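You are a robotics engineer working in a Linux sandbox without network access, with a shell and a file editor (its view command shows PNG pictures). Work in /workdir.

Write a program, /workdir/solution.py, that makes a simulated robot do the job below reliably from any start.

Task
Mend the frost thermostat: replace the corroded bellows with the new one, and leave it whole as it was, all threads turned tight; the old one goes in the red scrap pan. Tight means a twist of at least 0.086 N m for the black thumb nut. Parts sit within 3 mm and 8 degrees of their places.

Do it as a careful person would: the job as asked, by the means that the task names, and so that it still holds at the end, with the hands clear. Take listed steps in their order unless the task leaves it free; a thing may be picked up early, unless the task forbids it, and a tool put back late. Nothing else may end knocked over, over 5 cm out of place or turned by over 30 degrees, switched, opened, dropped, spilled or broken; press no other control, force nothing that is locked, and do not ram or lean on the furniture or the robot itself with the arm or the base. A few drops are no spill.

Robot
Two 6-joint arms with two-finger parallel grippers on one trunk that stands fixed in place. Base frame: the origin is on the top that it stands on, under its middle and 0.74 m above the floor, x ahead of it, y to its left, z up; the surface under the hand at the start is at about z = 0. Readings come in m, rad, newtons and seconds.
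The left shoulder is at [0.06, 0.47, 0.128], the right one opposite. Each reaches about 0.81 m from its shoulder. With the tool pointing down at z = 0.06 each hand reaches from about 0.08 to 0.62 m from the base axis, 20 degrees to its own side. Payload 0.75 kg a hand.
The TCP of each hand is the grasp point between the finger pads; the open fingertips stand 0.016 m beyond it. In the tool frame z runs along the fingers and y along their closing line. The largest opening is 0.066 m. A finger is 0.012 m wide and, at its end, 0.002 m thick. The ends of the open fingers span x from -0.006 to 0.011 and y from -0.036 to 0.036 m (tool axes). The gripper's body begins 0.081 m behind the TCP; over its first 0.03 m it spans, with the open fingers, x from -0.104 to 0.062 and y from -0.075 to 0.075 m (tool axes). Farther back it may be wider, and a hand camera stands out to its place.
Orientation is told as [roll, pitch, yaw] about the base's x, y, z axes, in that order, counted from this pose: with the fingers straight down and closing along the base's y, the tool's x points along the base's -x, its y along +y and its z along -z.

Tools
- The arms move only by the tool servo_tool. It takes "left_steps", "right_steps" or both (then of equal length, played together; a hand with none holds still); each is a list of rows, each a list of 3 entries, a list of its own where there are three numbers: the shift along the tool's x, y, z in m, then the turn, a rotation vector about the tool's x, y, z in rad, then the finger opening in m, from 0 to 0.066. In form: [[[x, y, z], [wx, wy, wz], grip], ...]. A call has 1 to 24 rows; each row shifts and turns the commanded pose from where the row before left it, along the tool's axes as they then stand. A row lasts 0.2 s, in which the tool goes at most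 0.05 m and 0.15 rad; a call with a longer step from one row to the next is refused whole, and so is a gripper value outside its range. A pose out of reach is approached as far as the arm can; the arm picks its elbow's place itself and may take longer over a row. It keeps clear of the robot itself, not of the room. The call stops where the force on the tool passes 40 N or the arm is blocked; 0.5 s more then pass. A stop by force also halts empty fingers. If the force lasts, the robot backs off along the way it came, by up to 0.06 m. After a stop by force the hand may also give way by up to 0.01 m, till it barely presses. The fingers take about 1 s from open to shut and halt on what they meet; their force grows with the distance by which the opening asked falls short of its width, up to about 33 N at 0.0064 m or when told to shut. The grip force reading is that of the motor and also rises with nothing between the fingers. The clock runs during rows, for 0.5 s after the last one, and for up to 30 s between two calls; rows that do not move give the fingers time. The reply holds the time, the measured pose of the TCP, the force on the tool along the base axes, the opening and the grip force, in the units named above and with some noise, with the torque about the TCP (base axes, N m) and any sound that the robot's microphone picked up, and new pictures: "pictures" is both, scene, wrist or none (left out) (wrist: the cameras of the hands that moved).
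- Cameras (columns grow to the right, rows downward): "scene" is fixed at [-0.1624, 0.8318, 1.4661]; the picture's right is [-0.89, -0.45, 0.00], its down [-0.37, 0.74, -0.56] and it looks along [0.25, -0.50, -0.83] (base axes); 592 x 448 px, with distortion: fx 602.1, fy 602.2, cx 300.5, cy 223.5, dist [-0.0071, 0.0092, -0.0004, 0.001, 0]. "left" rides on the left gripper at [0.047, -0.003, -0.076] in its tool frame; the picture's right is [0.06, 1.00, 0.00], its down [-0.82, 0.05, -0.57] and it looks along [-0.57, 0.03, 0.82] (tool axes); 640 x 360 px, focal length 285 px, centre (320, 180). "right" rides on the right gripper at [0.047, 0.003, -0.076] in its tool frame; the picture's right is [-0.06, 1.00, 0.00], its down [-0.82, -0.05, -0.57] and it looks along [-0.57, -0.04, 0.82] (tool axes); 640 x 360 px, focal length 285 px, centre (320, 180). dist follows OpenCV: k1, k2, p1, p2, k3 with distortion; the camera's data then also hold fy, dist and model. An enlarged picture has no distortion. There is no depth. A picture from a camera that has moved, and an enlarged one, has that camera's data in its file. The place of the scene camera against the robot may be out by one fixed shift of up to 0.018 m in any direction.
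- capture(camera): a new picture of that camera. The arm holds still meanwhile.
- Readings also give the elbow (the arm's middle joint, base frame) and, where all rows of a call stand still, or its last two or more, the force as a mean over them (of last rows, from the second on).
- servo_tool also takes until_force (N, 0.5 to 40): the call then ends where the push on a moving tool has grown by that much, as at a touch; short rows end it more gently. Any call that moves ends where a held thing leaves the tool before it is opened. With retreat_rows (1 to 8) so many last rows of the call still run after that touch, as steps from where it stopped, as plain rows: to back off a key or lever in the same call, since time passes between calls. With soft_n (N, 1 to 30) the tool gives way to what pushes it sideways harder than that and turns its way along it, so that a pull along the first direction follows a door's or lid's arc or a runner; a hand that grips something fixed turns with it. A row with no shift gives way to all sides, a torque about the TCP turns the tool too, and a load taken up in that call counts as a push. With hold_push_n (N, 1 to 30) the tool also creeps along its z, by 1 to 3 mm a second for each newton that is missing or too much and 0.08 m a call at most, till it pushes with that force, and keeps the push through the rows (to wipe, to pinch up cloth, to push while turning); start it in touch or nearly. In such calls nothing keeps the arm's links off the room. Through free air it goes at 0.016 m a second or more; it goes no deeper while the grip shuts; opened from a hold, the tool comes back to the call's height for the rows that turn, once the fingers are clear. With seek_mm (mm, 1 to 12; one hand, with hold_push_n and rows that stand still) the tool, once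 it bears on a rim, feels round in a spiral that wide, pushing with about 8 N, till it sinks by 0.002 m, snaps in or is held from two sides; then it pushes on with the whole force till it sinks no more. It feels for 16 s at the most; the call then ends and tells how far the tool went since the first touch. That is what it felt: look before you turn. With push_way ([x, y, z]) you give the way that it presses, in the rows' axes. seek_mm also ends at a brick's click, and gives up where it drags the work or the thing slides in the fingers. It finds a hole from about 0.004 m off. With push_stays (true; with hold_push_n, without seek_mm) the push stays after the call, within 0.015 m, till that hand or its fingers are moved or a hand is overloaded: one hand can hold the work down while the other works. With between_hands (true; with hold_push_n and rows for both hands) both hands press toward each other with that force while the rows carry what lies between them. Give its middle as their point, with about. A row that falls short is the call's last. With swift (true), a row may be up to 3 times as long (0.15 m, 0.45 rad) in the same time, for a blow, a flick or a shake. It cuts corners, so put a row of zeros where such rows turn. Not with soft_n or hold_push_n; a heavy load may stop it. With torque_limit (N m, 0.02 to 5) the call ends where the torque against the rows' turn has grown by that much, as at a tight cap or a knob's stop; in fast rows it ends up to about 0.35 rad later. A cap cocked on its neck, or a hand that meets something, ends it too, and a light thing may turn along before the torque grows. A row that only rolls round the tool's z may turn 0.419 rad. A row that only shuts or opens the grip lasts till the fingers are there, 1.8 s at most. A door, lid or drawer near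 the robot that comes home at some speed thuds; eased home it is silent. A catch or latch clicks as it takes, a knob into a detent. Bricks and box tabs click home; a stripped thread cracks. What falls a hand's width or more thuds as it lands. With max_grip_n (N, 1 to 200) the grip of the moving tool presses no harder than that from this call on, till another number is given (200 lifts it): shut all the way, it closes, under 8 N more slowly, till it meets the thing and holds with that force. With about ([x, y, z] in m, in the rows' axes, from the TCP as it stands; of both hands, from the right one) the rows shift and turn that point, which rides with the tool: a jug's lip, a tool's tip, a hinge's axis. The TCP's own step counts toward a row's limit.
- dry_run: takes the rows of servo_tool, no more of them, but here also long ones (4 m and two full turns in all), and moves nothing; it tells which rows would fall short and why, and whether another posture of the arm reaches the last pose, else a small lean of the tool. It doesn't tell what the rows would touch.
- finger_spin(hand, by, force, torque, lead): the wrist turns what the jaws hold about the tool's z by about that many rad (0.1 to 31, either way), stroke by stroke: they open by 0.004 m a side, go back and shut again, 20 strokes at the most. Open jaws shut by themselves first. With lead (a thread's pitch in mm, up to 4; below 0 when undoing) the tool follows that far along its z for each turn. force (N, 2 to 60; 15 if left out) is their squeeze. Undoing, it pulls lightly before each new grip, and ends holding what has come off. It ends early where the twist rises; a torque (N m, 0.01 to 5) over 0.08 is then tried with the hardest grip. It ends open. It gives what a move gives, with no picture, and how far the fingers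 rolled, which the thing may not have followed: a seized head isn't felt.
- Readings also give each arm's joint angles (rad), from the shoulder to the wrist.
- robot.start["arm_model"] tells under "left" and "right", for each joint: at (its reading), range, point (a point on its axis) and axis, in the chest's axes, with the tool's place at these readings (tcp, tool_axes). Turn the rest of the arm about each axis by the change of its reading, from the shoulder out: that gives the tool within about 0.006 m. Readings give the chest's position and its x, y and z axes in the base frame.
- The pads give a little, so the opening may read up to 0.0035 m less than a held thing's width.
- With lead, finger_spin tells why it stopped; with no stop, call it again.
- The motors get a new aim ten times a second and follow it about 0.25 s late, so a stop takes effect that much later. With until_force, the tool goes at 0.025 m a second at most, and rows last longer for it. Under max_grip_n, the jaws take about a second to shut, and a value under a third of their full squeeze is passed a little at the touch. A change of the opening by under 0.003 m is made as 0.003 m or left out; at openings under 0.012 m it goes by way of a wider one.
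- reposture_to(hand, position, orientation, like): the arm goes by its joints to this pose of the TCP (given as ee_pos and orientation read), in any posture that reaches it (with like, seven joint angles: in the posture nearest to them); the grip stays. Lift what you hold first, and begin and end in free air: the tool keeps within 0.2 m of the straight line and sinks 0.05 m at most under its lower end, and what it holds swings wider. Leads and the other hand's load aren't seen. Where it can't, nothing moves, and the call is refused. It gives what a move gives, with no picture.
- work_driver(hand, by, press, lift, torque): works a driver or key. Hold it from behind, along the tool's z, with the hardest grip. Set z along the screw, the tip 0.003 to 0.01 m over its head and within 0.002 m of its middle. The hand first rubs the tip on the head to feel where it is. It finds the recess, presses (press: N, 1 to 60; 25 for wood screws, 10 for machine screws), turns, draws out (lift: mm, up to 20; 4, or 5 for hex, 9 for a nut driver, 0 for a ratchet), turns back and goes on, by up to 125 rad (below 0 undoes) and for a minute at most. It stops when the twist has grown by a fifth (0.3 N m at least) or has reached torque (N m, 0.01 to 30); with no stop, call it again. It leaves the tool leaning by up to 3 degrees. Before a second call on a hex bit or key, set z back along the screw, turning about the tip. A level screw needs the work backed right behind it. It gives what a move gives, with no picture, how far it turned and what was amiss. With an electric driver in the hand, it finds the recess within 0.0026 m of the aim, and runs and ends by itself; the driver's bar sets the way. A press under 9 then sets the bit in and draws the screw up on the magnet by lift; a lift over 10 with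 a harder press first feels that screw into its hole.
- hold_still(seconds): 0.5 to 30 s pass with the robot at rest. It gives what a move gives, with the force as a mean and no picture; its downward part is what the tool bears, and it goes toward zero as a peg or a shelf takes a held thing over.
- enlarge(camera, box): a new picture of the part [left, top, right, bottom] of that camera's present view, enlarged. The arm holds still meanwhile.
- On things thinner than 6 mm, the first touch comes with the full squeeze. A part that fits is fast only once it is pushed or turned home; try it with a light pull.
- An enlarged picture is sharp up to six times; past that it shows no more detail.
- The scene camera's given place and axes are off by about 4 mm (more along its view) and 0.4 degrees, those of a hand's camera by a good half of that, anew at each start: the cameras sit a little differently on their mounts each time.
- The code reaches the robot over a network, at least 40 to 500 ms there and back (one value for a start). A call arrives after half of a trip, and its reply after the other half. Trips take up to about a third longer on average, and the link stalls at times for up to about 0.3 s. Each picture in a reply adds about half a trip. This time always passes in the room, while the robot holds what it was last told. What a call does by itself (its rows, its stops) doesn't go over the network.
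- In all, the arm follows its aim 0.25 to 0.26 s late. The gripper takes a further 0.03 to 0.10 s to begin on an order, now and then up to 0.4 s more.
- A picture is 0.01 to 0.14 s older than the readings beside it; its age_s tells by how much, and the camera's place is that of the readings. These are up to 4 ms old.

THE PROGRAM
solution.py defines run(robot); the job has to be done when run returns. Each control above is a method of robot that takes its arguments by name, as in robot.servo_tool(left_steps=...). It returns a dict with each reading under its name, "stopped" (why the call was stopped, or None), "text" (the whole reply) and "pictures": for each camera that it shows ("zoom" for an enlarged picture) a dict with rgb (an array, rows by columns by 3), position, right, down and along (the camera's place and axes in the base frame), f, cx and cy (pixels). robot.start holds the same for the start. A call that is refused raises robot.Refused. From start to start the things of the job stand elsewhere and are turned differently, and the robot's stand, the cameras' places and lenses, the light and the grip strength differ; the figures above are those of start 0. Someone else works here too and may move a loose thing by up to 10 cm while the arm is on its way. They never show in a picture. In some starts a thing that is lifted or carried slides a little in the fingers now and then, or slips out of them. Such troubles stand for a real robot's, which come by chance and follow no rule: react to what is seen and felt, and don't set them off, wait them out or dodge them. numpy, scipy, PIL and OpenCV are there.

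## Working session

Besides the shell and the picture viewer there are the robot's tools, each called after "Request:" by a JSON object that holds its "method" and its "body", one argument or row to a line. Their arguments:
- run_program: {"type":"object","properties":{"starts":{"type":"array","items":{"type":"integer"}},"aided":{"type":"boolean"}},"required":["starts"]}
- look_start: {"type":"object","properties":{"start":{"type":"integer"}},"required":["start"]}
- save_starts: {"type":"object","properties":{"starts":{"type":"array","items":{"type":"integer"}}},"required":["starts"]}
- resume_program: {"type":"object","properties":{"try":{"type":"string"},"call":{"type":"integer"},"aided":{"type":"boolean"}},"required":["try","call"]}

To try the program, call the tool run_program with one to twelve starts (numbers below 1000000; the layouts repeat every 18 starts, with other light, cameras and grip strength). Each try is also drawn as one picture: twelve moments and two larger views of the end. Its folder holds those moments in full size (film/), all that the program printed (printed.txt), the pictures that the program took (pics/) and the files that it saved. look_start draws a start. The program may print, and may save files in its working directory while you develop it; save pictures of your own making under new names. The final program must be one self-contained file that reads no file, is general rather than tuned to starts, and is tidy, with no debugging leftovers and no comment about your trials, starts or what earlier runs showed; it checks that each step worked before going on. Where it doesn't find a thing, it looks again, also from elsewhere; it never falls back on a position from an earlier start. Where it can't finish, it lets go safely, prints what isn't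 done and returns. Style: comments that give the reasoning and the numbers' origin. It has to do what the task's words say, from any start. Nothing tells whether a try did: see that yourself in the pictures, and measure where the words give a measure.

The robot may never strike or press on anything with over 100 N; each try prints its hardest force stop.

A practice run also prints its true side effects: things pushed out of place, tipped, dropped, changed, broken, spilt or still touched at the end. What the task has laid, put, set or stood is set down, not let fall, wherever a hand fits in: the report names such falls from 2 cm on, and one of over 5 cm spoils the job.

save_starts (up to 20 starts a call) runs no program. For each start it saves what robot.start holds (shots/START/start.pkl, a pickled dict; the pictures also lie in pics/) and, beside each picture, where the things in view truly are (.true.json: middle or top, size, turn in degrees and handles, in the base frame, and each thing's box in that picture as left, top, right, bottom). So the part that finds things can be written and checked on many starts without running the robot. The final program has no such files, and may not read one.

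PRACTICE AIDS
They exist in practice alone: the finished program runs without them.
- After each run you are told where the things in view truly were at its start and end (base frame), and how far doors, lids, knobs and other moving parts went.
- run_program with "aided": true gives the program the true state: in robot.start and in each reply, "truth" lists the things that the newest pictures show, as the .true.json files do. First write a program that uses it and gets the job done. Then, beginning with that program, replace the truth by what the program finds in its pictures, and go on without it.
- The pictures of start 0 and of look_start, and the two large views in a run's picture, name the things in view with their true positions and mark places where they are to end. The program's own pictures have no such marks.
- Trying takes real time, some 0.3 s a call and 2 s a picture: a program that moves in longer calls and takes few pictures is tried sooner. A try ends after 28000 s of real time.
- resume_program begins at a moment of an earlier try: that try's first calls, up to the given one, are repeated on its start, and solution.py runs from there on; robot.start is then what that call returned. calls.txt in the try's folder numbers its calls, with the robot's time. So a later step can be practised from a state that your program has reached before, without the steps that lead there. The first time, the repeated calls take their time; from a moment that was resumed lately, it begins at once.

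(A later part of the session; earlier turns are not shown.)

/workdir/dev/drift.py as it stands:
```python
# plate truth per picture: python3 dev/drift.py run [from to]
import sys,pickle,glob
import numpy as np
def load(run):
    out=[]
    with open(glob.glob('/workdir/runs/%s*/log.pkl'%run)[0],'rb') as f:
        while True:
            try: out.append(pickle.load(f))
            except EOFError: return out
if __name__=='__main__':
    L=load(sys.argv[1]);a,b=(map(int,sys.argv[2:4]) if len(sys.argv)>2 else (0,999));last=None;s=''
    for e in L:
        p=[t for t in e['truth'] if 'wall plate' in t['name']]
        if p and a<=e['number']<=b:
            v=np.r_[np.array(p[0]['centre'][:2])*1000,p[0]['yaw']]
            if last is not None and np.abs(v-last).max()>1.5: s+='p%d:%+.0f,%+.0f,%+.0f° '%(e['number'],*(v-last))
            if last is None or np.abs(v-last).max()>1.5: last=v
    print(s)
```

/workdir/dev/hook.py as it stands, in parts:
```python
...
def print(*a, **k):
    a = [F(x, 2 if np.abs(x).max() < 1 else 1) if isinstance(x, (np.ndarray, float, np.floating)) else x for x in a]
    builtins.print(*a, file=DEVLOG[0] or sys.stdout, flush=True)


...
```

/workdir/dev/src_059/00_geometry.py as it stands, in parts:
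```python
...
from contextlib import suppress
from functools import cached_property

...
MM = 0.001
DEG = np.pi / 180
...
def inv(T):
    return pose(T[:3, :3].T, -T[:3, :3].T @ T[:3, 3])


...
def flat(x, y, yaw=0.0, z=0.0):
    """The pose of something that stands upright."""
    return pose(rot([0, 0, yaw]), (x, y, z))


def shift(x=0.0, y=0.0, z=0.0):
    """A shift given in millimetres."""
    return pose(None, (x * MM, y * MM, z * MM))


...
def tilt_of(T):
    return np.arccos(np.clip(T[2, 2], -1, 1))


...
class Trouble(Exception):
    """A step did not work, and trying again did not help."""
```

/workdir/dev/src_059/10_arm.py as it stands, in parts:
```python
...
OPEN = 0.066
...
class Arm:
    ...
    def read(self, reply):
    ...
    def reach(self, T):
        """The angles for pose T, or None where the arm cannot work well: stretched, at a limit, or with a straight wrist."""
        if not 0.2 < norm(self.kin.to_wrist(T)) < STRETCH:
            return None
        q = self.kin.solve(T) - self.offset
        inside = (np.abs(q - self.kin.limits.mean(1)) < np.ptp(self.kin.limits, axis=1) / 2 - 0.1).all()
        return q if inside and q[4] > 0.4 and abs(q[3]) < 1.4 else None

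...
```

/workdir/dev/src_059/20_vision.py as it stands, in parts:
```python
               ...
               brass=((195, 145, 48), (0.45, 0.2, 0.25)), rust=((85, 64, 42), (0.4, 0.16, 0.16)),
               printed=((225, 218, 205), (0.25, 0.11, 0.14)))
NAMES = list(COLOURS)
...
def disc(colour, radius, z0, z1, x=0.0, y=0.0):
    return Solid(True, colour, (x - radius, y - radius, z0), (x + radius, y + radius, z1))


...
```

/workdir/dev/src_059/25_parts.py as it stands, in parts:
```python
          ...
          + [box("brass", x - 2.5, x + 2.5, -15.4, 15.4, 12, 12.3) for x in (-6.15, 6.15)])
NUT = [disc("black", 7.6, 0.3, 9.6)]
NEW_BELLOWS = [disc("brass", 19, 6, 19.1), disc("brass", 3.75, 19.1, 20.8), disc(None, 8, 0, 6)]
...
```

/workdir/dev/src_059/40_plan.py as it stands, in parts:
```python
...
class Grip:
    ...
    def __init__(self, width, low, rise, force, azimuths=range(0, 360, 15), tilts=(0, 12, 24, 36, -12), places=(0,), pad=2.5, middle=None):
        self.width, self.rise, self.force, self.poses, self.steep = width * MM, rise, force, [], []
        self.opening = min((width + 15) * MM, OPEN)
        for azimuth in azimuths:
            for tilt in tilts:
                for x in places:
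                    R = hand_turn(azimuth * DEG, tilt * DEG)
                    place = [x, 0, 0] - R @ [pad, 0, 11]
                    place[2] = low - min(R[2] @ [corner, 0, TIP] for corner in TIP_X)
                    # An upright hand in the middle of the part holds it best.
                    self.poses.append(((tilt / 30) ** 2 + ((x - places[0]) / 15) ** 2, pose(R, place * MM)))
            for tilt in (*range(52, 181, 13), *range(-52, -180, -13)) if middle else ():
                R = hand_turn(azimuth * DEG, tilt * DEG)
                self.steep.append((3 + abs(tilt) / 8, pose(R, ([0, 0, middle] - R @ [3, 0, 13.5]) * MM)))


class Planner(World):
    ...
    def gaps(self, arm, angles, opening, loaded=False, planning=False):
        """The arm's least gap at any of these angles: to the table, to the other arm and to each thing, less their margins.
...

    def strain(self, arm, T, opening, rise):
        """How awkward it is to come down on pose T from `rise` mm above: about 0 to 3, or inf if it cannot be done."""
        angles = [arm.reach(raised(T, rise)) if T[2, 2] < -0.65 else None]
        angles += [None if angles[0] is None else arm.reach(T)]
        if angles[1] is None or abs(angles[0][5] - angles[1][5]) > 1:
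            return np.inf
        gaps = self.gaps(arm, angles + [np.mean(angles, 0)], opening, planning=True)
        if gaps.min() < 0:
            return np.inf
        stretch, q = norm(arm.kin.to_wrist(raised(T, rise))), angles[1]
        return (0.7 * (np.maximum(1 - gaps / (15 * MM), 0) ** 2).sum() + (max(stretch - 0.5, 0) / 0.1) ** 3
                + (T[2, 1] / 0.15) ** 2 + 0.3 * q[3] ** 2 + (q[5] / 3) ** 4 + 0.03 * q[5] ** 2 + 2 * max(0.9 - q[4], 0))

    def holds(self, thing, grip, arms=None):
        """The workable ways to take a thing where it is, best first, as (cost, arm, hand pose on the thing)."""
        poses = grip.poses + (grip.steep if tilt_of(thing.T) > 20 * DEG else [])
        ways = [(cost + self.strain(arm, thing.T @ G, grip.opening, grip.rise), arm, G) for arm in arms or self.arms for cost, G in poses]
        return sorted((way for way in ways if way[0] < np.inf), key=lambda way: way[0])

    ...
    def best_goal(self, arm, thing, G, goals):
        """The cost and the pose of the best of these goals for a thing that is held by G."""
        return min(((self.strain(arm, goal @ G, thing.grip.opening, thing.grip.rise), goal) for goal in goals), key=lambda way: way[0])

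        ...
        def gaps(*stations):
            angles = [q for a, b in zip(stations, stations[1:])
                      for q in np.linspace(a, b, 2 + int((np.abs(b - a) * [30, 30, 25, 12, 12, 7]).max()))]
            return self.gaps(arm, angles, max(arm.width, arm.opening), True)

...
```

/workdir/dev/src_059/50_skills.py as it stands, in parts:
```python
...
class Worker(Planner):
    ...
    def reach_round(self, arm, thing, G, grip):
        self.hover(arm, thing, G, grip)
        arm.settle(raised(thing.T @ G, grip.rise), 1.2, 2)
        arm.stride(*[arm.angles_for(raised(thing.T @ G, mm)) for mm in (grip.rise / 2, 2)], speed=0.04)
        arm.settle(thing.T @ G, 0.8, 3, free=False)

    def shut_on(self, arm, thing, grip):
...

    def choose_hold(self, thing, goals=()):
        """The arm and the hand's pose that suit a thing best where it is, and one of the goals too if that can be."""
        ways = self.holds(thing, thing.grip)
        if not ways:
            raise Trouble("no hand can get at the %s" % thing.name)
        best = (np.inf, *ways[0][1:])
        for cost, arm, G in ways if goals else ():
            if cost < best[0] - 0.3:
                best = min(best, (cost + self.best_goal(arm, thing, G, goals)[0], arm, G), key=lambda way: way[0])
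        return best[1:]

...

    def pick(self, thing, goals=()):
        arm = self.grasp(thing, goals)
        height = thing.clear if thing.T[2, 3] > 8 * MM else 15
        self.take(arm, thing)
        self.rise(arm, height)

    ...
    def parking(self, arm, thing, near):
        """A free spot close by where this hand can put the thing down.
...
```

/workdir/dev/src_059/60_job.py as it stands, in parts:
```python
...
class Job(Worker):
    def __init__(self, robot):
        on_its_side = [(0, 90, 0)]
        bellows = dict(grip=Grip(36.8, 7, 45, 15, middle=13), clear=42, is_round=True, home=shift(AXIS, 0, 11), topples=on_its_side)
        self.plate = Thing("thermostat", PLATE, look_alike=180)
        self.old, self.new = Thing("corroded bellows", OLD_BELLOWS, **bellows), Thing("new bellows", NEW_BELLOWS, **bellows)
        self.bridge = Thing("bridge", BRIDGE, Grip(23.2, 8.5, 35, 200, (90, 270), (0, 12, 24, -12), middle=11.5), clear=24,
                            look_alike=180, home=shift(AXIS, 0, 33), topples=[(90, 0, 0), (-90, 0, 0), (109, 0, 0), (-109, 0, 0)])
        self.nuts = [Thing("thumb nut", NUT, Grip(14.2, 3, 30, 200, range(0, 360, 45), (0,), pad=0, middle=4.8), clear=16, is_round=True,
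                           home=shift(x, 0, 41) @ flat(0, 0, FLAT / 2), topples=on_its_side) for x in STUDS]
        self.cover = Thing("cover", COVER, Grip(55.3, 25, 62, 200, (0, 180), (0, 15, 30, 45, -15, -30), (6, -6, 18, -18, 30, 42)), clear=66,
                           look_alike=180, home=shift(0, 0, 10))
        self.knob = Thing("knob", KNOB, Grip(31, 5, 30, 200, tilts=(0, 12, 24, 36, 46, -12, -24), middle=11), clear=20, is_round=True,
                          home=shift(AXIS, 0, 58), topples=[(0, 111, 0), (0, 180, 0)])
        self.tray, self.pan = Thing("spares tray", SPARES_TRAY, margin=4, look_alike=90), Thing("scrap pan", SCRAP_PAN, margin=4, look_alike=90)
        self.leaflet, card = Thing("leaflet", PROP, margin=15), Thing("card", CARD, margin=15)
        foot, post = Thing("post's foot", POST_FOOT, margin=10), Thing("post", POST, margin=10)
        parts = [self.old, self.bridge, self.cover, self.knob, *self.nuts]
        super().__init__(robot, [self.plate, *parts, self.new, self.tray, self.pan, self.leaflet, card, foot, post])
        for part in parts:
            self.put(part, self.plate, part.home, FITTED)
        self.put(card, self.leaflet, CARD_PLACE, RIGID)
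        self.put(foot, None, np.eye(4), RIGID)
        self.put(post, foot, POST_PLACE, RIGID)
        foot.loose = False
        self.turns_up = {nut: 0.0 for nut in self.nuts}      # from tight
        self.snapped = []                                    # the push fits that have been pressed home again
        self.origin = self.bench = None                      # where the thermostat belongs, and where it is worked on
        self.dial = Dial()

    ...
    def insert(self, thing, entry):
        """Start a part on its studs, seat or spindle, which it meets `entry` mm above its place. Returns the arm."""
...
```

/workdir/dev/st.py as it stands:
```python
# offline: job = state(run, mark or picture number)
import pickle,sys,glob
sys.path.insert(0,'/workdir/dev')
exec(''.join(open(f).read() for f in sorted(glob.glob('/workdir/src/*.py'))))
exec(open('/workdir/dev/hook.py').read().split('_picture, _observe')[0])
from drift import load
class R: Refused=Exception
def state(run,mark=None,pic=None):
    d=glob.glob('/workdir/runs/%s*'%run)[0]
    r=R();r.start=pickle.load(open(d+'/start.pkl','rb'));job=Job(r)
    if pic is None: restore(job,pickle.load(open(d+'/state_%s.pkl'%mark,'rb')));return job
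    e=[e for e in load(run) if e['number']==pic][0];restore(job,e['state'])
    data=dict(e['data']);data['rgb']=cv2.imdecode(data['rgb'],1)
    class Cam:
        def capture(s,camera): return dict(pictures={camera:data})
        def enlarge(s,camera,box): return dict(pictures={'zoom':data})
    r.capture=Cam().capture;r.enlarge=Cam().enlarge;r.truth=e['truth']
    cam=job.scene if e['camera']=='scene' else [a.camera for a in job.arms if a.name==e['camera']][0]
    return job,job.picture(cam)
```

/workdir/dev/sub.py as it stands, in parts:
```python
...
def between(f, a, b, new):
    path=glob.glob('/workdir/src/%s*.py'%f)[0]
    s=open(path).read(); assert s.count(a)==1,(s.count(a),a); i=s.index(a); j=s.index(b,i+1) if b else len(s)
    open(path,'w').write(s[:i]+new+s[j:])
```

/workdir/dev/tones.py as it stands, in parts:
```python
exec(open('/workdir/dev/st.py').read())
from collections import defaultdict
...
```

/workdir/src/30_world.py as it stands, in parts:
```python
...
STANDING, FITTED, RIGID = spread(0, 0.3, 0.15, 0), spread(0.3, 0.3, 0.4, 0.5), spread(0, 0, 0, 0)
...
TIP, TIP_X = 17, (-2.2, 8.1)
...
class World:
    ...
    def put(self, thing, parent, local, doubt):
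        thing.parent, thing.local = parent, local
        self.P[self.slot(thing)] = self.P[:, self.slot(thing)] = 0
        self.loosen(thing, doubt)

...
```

```bash
cd /workdir && python3 - <<'E'
import sys
sys.path.insert(0,'/workdir/dev'); from sub import *
sub('00','from functools','from copy import copy\nfrom functools')
sub('20','''printed=((225, 218, 205), (0.25, 0.11, 0.14)))''','''jet=((20, 19, 17), (0.3, 0.09, 0.12)), printed=((225, 218, 205), (0.25, 0.11, 0.14)))''')
sub('25','NUT = [disc("black"','NUT = [disc("jet"')
sub('40','''        self.opening = min((width + 15) * MM, OPEN)
''','''        self.opening, self.give = min((width + 15) * MM, OPEN), 0.0
''')
sub('40','''R @ [3, 0, 13.5]) * MM)))
''','''R @ [3, 0, TIP - 1 - width / 5]) * MM)))

    @cached_property
    def narrow(self):
        """The same for a part that lies close to something: barely open, also off its middle or higher up, and with less margin."""
        grip = copy(self)
        grip.opening, grip.give = self.width + 6 * MM, 4 * MM
        grip.poses, grip.steep = ([(cost + abs(x) / 4 + back / 4, G @ shift(x, 0, -back)) for cost, G in poses for x in (0, 3, -3) for back in backs]
                                  for poses, backs in ((self.poses, (0, self.width / MM / 6)), (self.steep, (0,))))
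        return grip
''')
sub('40','def strain(self, arm, T, opening, rise):','def strain(self, arm, T, opening, rise, give=0.0):')
sub('40','''        if gaps.min() < 0:
            return np.inf
''','''        if (gaps + np.minimum([0, 0] + [thing.margin for thing in self.things], give)).min() < 0:
            return np.inf
''')
sub('40','self.strain(arm, thing.T @ G, grip.opening, grip.rise), arm, G) for arm in arms or self.arms for cost, G in poses]','self.strain(arm, thing.T @ G, grip.opening, grip.rise, grip.give), arm, G)\n                for arm in arms or self.arms for cost, G in poses]')
between('50','    def choose_hold','    def pick','''    def choose_hold(self, thing, grip, goals=()):
        """The arm and the hand's pose that suit a thing best where it is, and one of the goals too if that can be."""
        ways = self.holds(thing, grip)
        best = (np.inf, *ways[0][1:]) if ways else (np.inf, None, None)
        for cost, arm, G in ways if goals else ():
            if cost < best[0] - 0.3:
                best = min(best, (cost + self.best_goal(arm, thing, G, goals)[0], arm, G), key=lambda way: way[0])
        return best[1:]

    def grasp(self, thing, goals=()):
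        for grip in (thing.grip, thing.grip.narrow):
            arm, G = self.choose_hold(thing, grip, goals)
            if arm:
                self.reach_round(arm, thing, G, grip)
                self.shut_on(arm, thing, grip)
                return arm
        raise Trouble("no hand can get at the %s" % thing.name)

''')
sub('60','(0, 12, 24, -12), middle=11.5)','(0, 12, 24, -12), middle=15.5)')
E
cat > dev/holdtest.py <<'E'
# offline: is there a hold for fallen parts?  python3 dev/holdtest.py
exec(open('/workdir/dev/st.py').read())
import time
for run,pic,k in (('059_start110',85,'new'),('059_start122',94,'nut')):
    job,_=state(run,pic=pic);th=job.new if k=='new' else job.nuts[0]
    t0=time.time();w=job.holds(th,th.grip.narrow);print(run,len(job.holds(th,th.grip)),len(w),w[0][0] if w else '',time.time()-t0)
job=state('059_start122',9)
for th in (job.nuts[0],job.knob,job.bridge,job.old):
    keep=th.local
    for rest in th.rests[1:]:
        res=[]
        for yaw in range(0,360,45):
            job.put(th,None,flat(0.2,-0.06,yaw*DEG)@rest,STANDING)
            w=job.holds(th,th.grip) or job.holds(th,th.grip.narrow)
            if not w: res.append('-');continue
            c,arm,G=w[0];job.put(th,arm,inv(G),RIGID);q=arm.q;arm.q=arm.reach(flat(0.2,-0.06,yaw*DEG)@rest@G)
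            try: g=job.parking(arm,th,np.array([.2,-.06]));res.append('%.0f>%.0f'%(np.arccos(-G[2,2])/DEG,tilt_of(g)/DEG))
            except Trouble: res.append('nopark')
            arm.q=q
        print(th.name,'%.0f'%(tilt_of(rest)/DEG),' '.join(res))
    job.put(th,None,keep,STANDING)
E
OMP_NUM_THREADS=1 python3 dev/holdtest.py
```

```text
059_start110 0 514 1.6 3.9
059_start122 0 12 12.9 0.74
thumb nut 90 52>12 52>12 65>25 52>12 52>12 65>25 65>25 65>25
knob 111 65>25 78>38 78>38 65>25 78>38 91>51 91>51 91>51
knob 180 143>103 143>103 143>103 143>103 143>103 143>103 143>103 143>103
bridge 90 65>25 65>25 52>12 52>12 65>25 52>12 65>25 65>25
bridge 90 65>25 52>12 65>25 65>25 65>25 65>25 52>12 52>12
bridge 109 104>64 65>25 78>38 78>38 91>51 78>38 65>25 104>64
bridge 109 91>51 78>38 65>25 104>64 104>64 65>25 78>38 78>38
corroded bellows 90 52>12 52>12 65>25 52>12 52>12 65>25 65>25 65>25
```

```bash
cd /workdir; wc -l src/*.py; ls runs | tail -5
```

```text
    90 src/00_geometry.py
   259 src/10_arm.py
   325 src/20_vision.py
    37 src/25_parts.py
   231 src/30_world.py
   204 src/40_plan.py
    42 src/45_dial.py
   287 src/50_skills.py
   495 src/60_job.py
  1970 total
057_start1
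058_start1
059_start110
059_start119
059_start122
```

```bash
cd /workdir; cat src/00_geometry.py src/10_arm.py
```

```text
import re
from contextlib import suppress
from copy import copy
from functools import cached_property

import cv2
import numpy as np
from scipy.linalg import block_diag
from scipy.ndimage import minimum_filter, white_tophat
from scipy.spatial.distance import cdist
from scipy.spatial.transform import Rotation

MM = 0.001
DEG = np.pi / 180
CUBE = np.array([(x, y, z) for x in (-1, 1) for y in (-1, 1) for z in (-1, 1)])


# ---------------------------------------------------------------- poses (4 x 4, metres)

def pose(R=None, p=(0, 0, 0)):
    T = np.eye(4)
    if R is not None:
        T[:3, :3] = R
    T[:3, 3] = p
    return T


def inv(T):
    return pose(T[:3, :3].T, -T[:3, :3].T @ T[:3, 3])


def rot(v):
    return cv2.Rodrigues(np.asarray(v, float))[0]


def rotvec(R):
    return Rotation.from_matrix(R).as_rotvec()


def apply(T, points):
    return np.asarray(points) @ T[:3, :3].T + T[:3, 3]


def flat(x, y, yaw=0.0, z=0.0):
    """The pose of something that stands upright."""
    return pose(rot([0, 0, yaw]), (x, y, z))


def shift(x=0.0, y=0.0, z=0.0):
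    """A shift given in millimetres."""
    return pose(None, (x * MM, y * MM, z * MM))


def raised(T, mm):
    return shift(z=mm) @ T


def yaw_of(T):
    return np.arctan2(T[1, 0], T[0, 0])


def tilt_of(T):
    return np.arccos(np.clip(T[2, 2], -1, 1))


def wrap(angle, period=2 * np.pi):
    return (angle + period / 2) % period - period / 2


def gap(A, B):
    """The shift and the turn (base axes) that lead from pose A to pose B."""
    return np.r_[B[:3, 3] - A[:3, 3], rotvec(B[:3, :3] @ A[:3, :3].T)]


def moved(T, step):
    return pose(rot(step[3:]) @ T[:3, :3], T[:3, 3] + step[:3])


def adjoint(T):
    """Takes a small shift and turn along the axes of T to the axes that T is given in."""
    R = T[:3, :3]
    return np.block([[R, np.cross(np.eye(3), T[:3, 3]) @ R], [0 * R, R]])


def norm(v):
    return float(np.linalg.norm(v))


class Trouble(Exception):
    """A step did not work, and trying again did not help."""


# ---------------------------------------------------------------- the arms

FINGERS_DOWN = np.diag([-1.0, 1.0, -1.0])
JOINTS = [0, 1, 3, 4, 5, 6]          # the third of the seven listed joints does not move
OPEN = 0.066
# A joint is a spring towards its aim. It slips once it lags by more than BAND, and creeps inside
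# that band with the time constant CREEP. All three were measured with slow ramps and steps.
STIFFNESS = np.array([70.0, 220.0, 400.0, 20.0, 60.0, 10.0])            # N m / rad
BAND = np.array([0.25, 1.08, 0.57, 0.18, 0.43, 0.35]) * DEG
CREEP = np.array([13.0, 28.0, 8.5, 30.0, 18.0, 12.0])                   # s
SAG = np.array([0.0, -0.8, 0.0, 0.3, 0.0, -0.2]) * DEG                    # aim - angle of a joint at ease
ROW, STILL = 0.2, (np.zeros(3), np.zeros(3))                            # s; a row that does not move
STRETCH = 0.598          # shoulder to wrist; 0.606 is the straight arm


class Kinematics:
    def __init__(self, model, chest):
        self.at = np.array(model["at"])[JOINTS]
        self.limits = np.array(model["range"])[JOINTS]
        self.points = apply(chest, np.array(model["point"])[JOINTS])
        axes = np.array(model["axis"])[JOINTS] @ chest[:3, :3].T
        self.axes = axes / np.linalg.norm(axes, axis=1)[:, None]
        self.tool = chest @ pose(Rotation.from_matrix(np.array(model["tool_axes"]).T).as_matrix(), model["tcp"])
        self.roll_sign = np.sign(self.axes[5] @ self.tool[:3, 2])

    def chain(self, q):
        """The tool's pose, and a point on each joint's axis with that axis."""
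        R, p, points, axes = np.eye(3), np.zeros(3), [], []
        for axis, point, turn in zip(self.axes, self.points, q - self.at):
            here = R @ point + p
            points.append(here)
            axes.append(R @ axis)
            R = R @ rot(axis * turn)
            p = here - R @ point
        return pose(R, p) @ self.tool, np.array(points), np.array(axes)

    def forward(self, q):
        return self.chain(q)[0]

    def jacobian(self, q):
        T, points, axes = self.chain(q)
        return T, np.c_[np.cross(axes, T[:3, 3] - points), axes].T

    def inverse(self, T, q):
        for _ in range(30):
            now, J = self.jacobian(q)
            error = gap(now, T)
            if np.abs(error).max() < 1e-6:
                break
            step = np.linalg.solve(J.T @ J + 1e-7 * np.eye(6), J.T @ error)
            q = q + step * min(1.0, 0.3 / (np.abs(step).max() + 1e-12))
        return q

    def to_wrist(self, T):
        """From the shoulder to the wrist's middle, with the tool at T."""
        return apply(T @ inv(self.tool), self.points[4]) - self.points[1]

    def solve(self, T):
        """The angles for pose T with the elbow up and the wrist not flipped over."""
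        way, way_at_start = self.to_wrist(T), self.to_wrist(self.tool)
        waist = self.at[0] + self.axes[0, 2] * wrap(np.arctan2(way[1], way[0]) - np.arctan2(way_at_start[1], way_at_start[0]))
        q = np.array([waist, 0.2, 1.3, 0.0, 1.3, 0.0])
        q[5] = self.roll_sign * yaw_of(inv(self.forward(q)) @ T)
        q = self.inverse(T, q)
        return np.r_[q[:5], wrap(q[5])]


class Arm:
    """One arm: steers the soft, sticky joints to where the hand should truly be."""

    def __init__(self, robot, name, start, model):
        self.robot, self.name, self.other = robot, name, None
        self.kin = Kinematics(model, pose(np.array(start["chest axes"]).T, start["chest position"]))
        self.offset = np.zeros(6)        # true joint angles minus the read ones, learnt from the pictures
        self.opening, self.told_opening, self.hold, self.heard = OPEN, OPEN, None, ""
        self.read(start)
        self.aim, self.seen_at = self.q + SAG, self.q
        self.ease, self.ease_doubt = SAG.copy(), np.full(6, (0.5 * DEG) ** 2)

    def read(self, reply):
        name = self.name
        told = pose(Rotation.from_euler("xyz", reply[name + "_orientation"]).as_matrix() @ FINGERS_DOWN,
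                    reply[name + "_ee_pos"])
        # Angles are told in steps of 0.1 degrees, the place in steps of 0.1 mm: weigh them so.
        q = np.array(reply[name + "_joint angles"])[JOINTS]
        T, J = self.kin.jacobian(q)
        weight = np.r_[np.full(3, 1 / 0.04e-3), np.full(3, 1 / (0.035 * DEG))]
        A = J * weight[:, None]
        self.q = q + np.linalg.solve(A.T @ A + np.eye(6) / (0.04 * DEG) ** 2, A.T @ (weight * gap(T, told)))
        self.time = reply["t"]
        self.width = reply[name + "_gripper_width"]
        self.force = np.array(reply[name + "_contact_force"])
        self.torque = np.array(reply[name + "_torque"])

    @property
    def T(self):
        """The true pose of the hand, as far as it is known."""
        return self.kin.forward(self.q + self.offset)

    @property
    def roll_angle(self):
        """The last joint's angle, counted clockwise as seen from above a hand that points down."""
        return self.kin.roll_sign * self.q[5]

    def correct(self, error):
        self.offset = self.offset + error

    def angles_for(self, T, near=None):
        return self.kin.inverse(T, (self.q if near is None else near) + self.offset) - self.offset

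    def reach(self, T):
        """The angles for pose T, or None where the arm cannot work well: stretched, at a limit, or with a straight wrist."""
        if not 0.2 < norm(self.kin.to_wrist(T)) < STRETCH:
            return None
        q = self.kin.solve(T) - self.offset
        inside = (np.abs(q - self.kin.limits.mean(1)) < np.ptp(self.kin.limits, axis=1) / 2 - 0.1).all()
        return q if inside and q[4] > 0.4 and abs(q[3]) < 1.4 else None

    def play(self, steps, aims, **options):
        """One call with these steps, which take the joints' aim through aims. Returns why it ended early, if it did."""
        # A row that only works the fingers lasts till they are there; they go first, so that they drag nothing along.
        fingers = int(self.opening != self.told_opening)
        steps, aims = [STILL] * fingers + steps, [self.aim] * (1 + fingers) + aims
        rows = [[np.asarray(move).tolist(), np.asarray(turn).tolist(), float(self.opening)] for move, turn in steps]
        reply = self.robot.servo_tool(**{self.name + "_steps": rows}, **options)
        self.read(reply)
        self.other.read(reply)
        self.heard += " ".join(line for line in reply["text"].split("\n") if line.startswith("heard"))
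        self.told_opening = self.opening
        # A row that would lead into the robot itself is left out, and is the call's last.
        short = re.search(r"as far as the arm can: row (\d+)", reply["text"])
        self.aim = aims[int(short[1]) - 1 if short else -1]
        # A stop makes the measured pose the commanded one, for both arms.
        for arm in (self, self.other) if reply["stopped"] else ():
            arm.aim, arm.ease_doubt = arm.q, np.full(6, (0.5 * DEG) ** 2)
        if "left the tool" in str(reply["stopped"]):
            raise Trouble("something has slipped from the %s hand" % self.name)
        return reply["stopped"] or short and "out of reach"

    def resync(self):
        """Rows are steps from a commanded pose that is never told. In free air, this makes it known again."""
        self.aim, T = self.q, self.kin.forward(self.q)
        reply = self.robot.reposture_to(hand=self.name, position=T[:3, 3].tolist(), like=np.insert(self.q, 2, 0).tolist(),
                                        orientation=Rotation.from_matrix(T[:3, :3] @ FINGERS_DOWN).as_euler("xyz").tolist())
        self.read(reply)

    def send(self, aims, free=True, **options):
        """Play one row for each set of joint aims. In free air, learn from the outcome where the joints are at ease."""
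        for first in range(0, len(aims), 23):
            part, q, time = [self.aim] + aims[first:first + 23], self.q, self.time
            poses = [self.kin.forward(aim) for aim in part]
            steps = [inv(A) @ B for A, B in zip(poses, poses[1:])]
            stopped = self.play([(D[:3, 3], rotvec(D[:3, :3])) for D in steps], part[1:], **options)
            if stopped:
                return stopped
            if free:
                self.learn_ease(q, part, self.time - time)
        return None

    def learn_ease(self, q, aims, duration):
        def outcome(ease):
            angle = q
            spans = [max(duration - ROW * len(aims) - 0.1, 0.0)] + [ROW] * (len(aims) - 2) + [0.5]
            for aim, span in zip(aims, spans):
                lag = np.clip(aim - ease - angle, -BAND, BAND)
                angle = aim - ease - lag * np.exp(-span / CREEP)
            return angle
        probe = np.sqrt(self.ease_doubt)
        slope = (outcome(self.ease + probe) - outcome(self.ease - probe)) / (2 * probe)
        self.ease_doubt = self.ease_doubt + (0.02 * DEG) ** 2 + min(0.3 * norm(self.q - q), 0.2) * (1.0 * DEG) ** 2
        noise = (0.04 * DEG) ** 2 + (0.12 * DEG * slope) ** 2
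        gain = self.ease_doubt * slope / (self.ease_doubt * slope ** 2 + noise)
        surprise = self.q - outcome(self.ease)
        if np.abs(surprise).max() > 1.5 * DEG:      # friction cannot explain this: something was in the way
            return
        self.ease = np.clip(self.ease + gain * surprise, SAG - 1.2 * DEG, SAG + 1.2 * DEG)
        self.ease_doubt = self.ease_doubt * (1 - gain * slope)

    def ramp(self, start, end, speed=0.1):
        """Joint aims, one a row, that lead evenly from start to end within the limits of a row."""
        way = [self.kin.forward(q) for q in np.linspace(start, end, 6)]
        step = 5 * np.array([gap(A, B) for A, B in zip(way, way[1:])])
        count = max(np.linalg.norm(step[:, :3], axis=1).max() / (speed * ROW), np.linalg.norm(step[:, 3:], axis=1).max() / 0.135,
                    np.abs(end - start)[:5].max() / 0.1, 1)
        return list(np.linspace(start, end, int(np.ceil(count)) + 1)[1:])

    def stride(self, *targets, speed=0.1, dwell=4, **options):
        """Take the joints through these sets of angles."""
        aims, here = [self.aim], self.q
        for target in np.clip(targets, *(self.kin.limits + [0.04, -0.04]).T):
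            change = target - here
            # Lead by most of the friction band for a real move; a tiny one is left to the creep, which
            # cannot overshoot. The shoulder hardly creeps, so it is led sooner.
            lead = np.sign(change) * np.minimum(np.abs(change) * [2, 8, 2, 2, 2, 2], [0.7, 0.88, 0.7, 0.7, 0.7, 0.7] * BAND)
            first, last = here + self.ease + lead, target + self.ease + lead
            leg = self.ramp(first, last, speed)
            aims += self.ramp(aims[-1], first) + leg if len(leg) > 1 else self.ramp(aims[-1], last)
            here = target
        return self.send(aims[1:] + aims[-1:] * dwell, **options)

    def roll(self, angle, step=0.35, **options):
        """Turn about the tool's z alone; such rows may be longer. Clockwise from above is positive."""
        count = max(int(np.ceil(abs(angle) / step)), 1)
        aims = list(np.linspace(self.aim, self.aim + np.eye(6)[5] * self.kin.roll_sign * angle, count + 1)[1:])
        return self.play([(np.zeros(3), [0, 0, angle / count])] * count + [STILL], aims + aims[-1:], **options)

    def nudge(self, T, **options):
        """A small move, made by the wrist where a slight lean allows it: the wrist sticks least."""
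        error = gap(self.T, T)
        lean = norm(error[3:])
        error[3:] *= max(0.0, 1 - 0.3 * DEG / (lean + 1e-9))
        if norm(error[:3]) > 4 * MM or lean > 1.2 * DEG:
            return self.stride(self.angles_for(T), **options)
        weight = np.array([1, 1, 0.5, 0.04, 0.04, 0.08])
        A = self.kin.jacobian(self.q + self.offset)[1] * weight[:, None]
        reluctance = np.diag([0.1, 0.01, 0.15, 0.03, 0.03, 0.01]) ** 2
        return self.stride(self.q + np.linalg.solve(A.T @ A + reluctance, A.T @ (weight * error)), **options)

    def settle(self, T, within=0.5, tries=6, **options):
        """Bring the hand to pose T, to within so many mm sideways."""
        for _ in range(tries):
            error = gap(self.T, T)
            if norm(error[:2]) < within * MM and abs(error[2]) < (within + 0.4) * MM and norm(error[3:]) < 1.2 * DEG:
                return True
            self.nudge(T, **options)
        return False

    def come_down(self, T, within):
        """Arrive at pose T from above, so that the joints have taken up their slack and will go on straight."""
        aim = T
        for _ in range(4):
            self.stride(self.angles_for(raised(aim, 8)), self.angles_for(aim), speed=0.03, dwell=0, free=False)
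            error = gap(self.T, T)
            print("      come_down", error[:3] / MM, error[3:] / DEG)  # DEV
            if norm(error[:2]) < within * MM and abs(error[2]) < 2 * MM and norm(error[3:]) < 0.8 * DEG:
                return
            aim = moved(aim, 0.6 * error)

    def go_on(self, mm):
        """Go on downwards by so many mm."""
        start = self.T
        aims = [self.aim + self.angles_for(raised(start, -part)) - self.q for part in np.linspace(0, mm, 2 + int(mm / 4))[1:]]
        return self.send(aims + aims[-1:], free=False)

    def loaded(self, q, force):
        """The aims with which the hand, held at angles q, exerts this force (base axes)."""
        torque = self.kin.jacobian(q)[1][:3].T @ force
        spring = torque / STIFFNESS
        return q + self.ease + spring + np.clip(3 * spring, -0.85 * BAND, 0.85 * BAND)

    def push(self, force, q=None, speed=0.02):
        aim = self.loaded(self.q if q is None else q, np.asarray(force, float))
        return self.send(self.ramp(self.aim, aim, speed) + [aim] * 2, free=False)

    def grip(self, opening, **options):
        self.opening = opening
        return self.send([self.aim] * 2, free=False, **options)
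```

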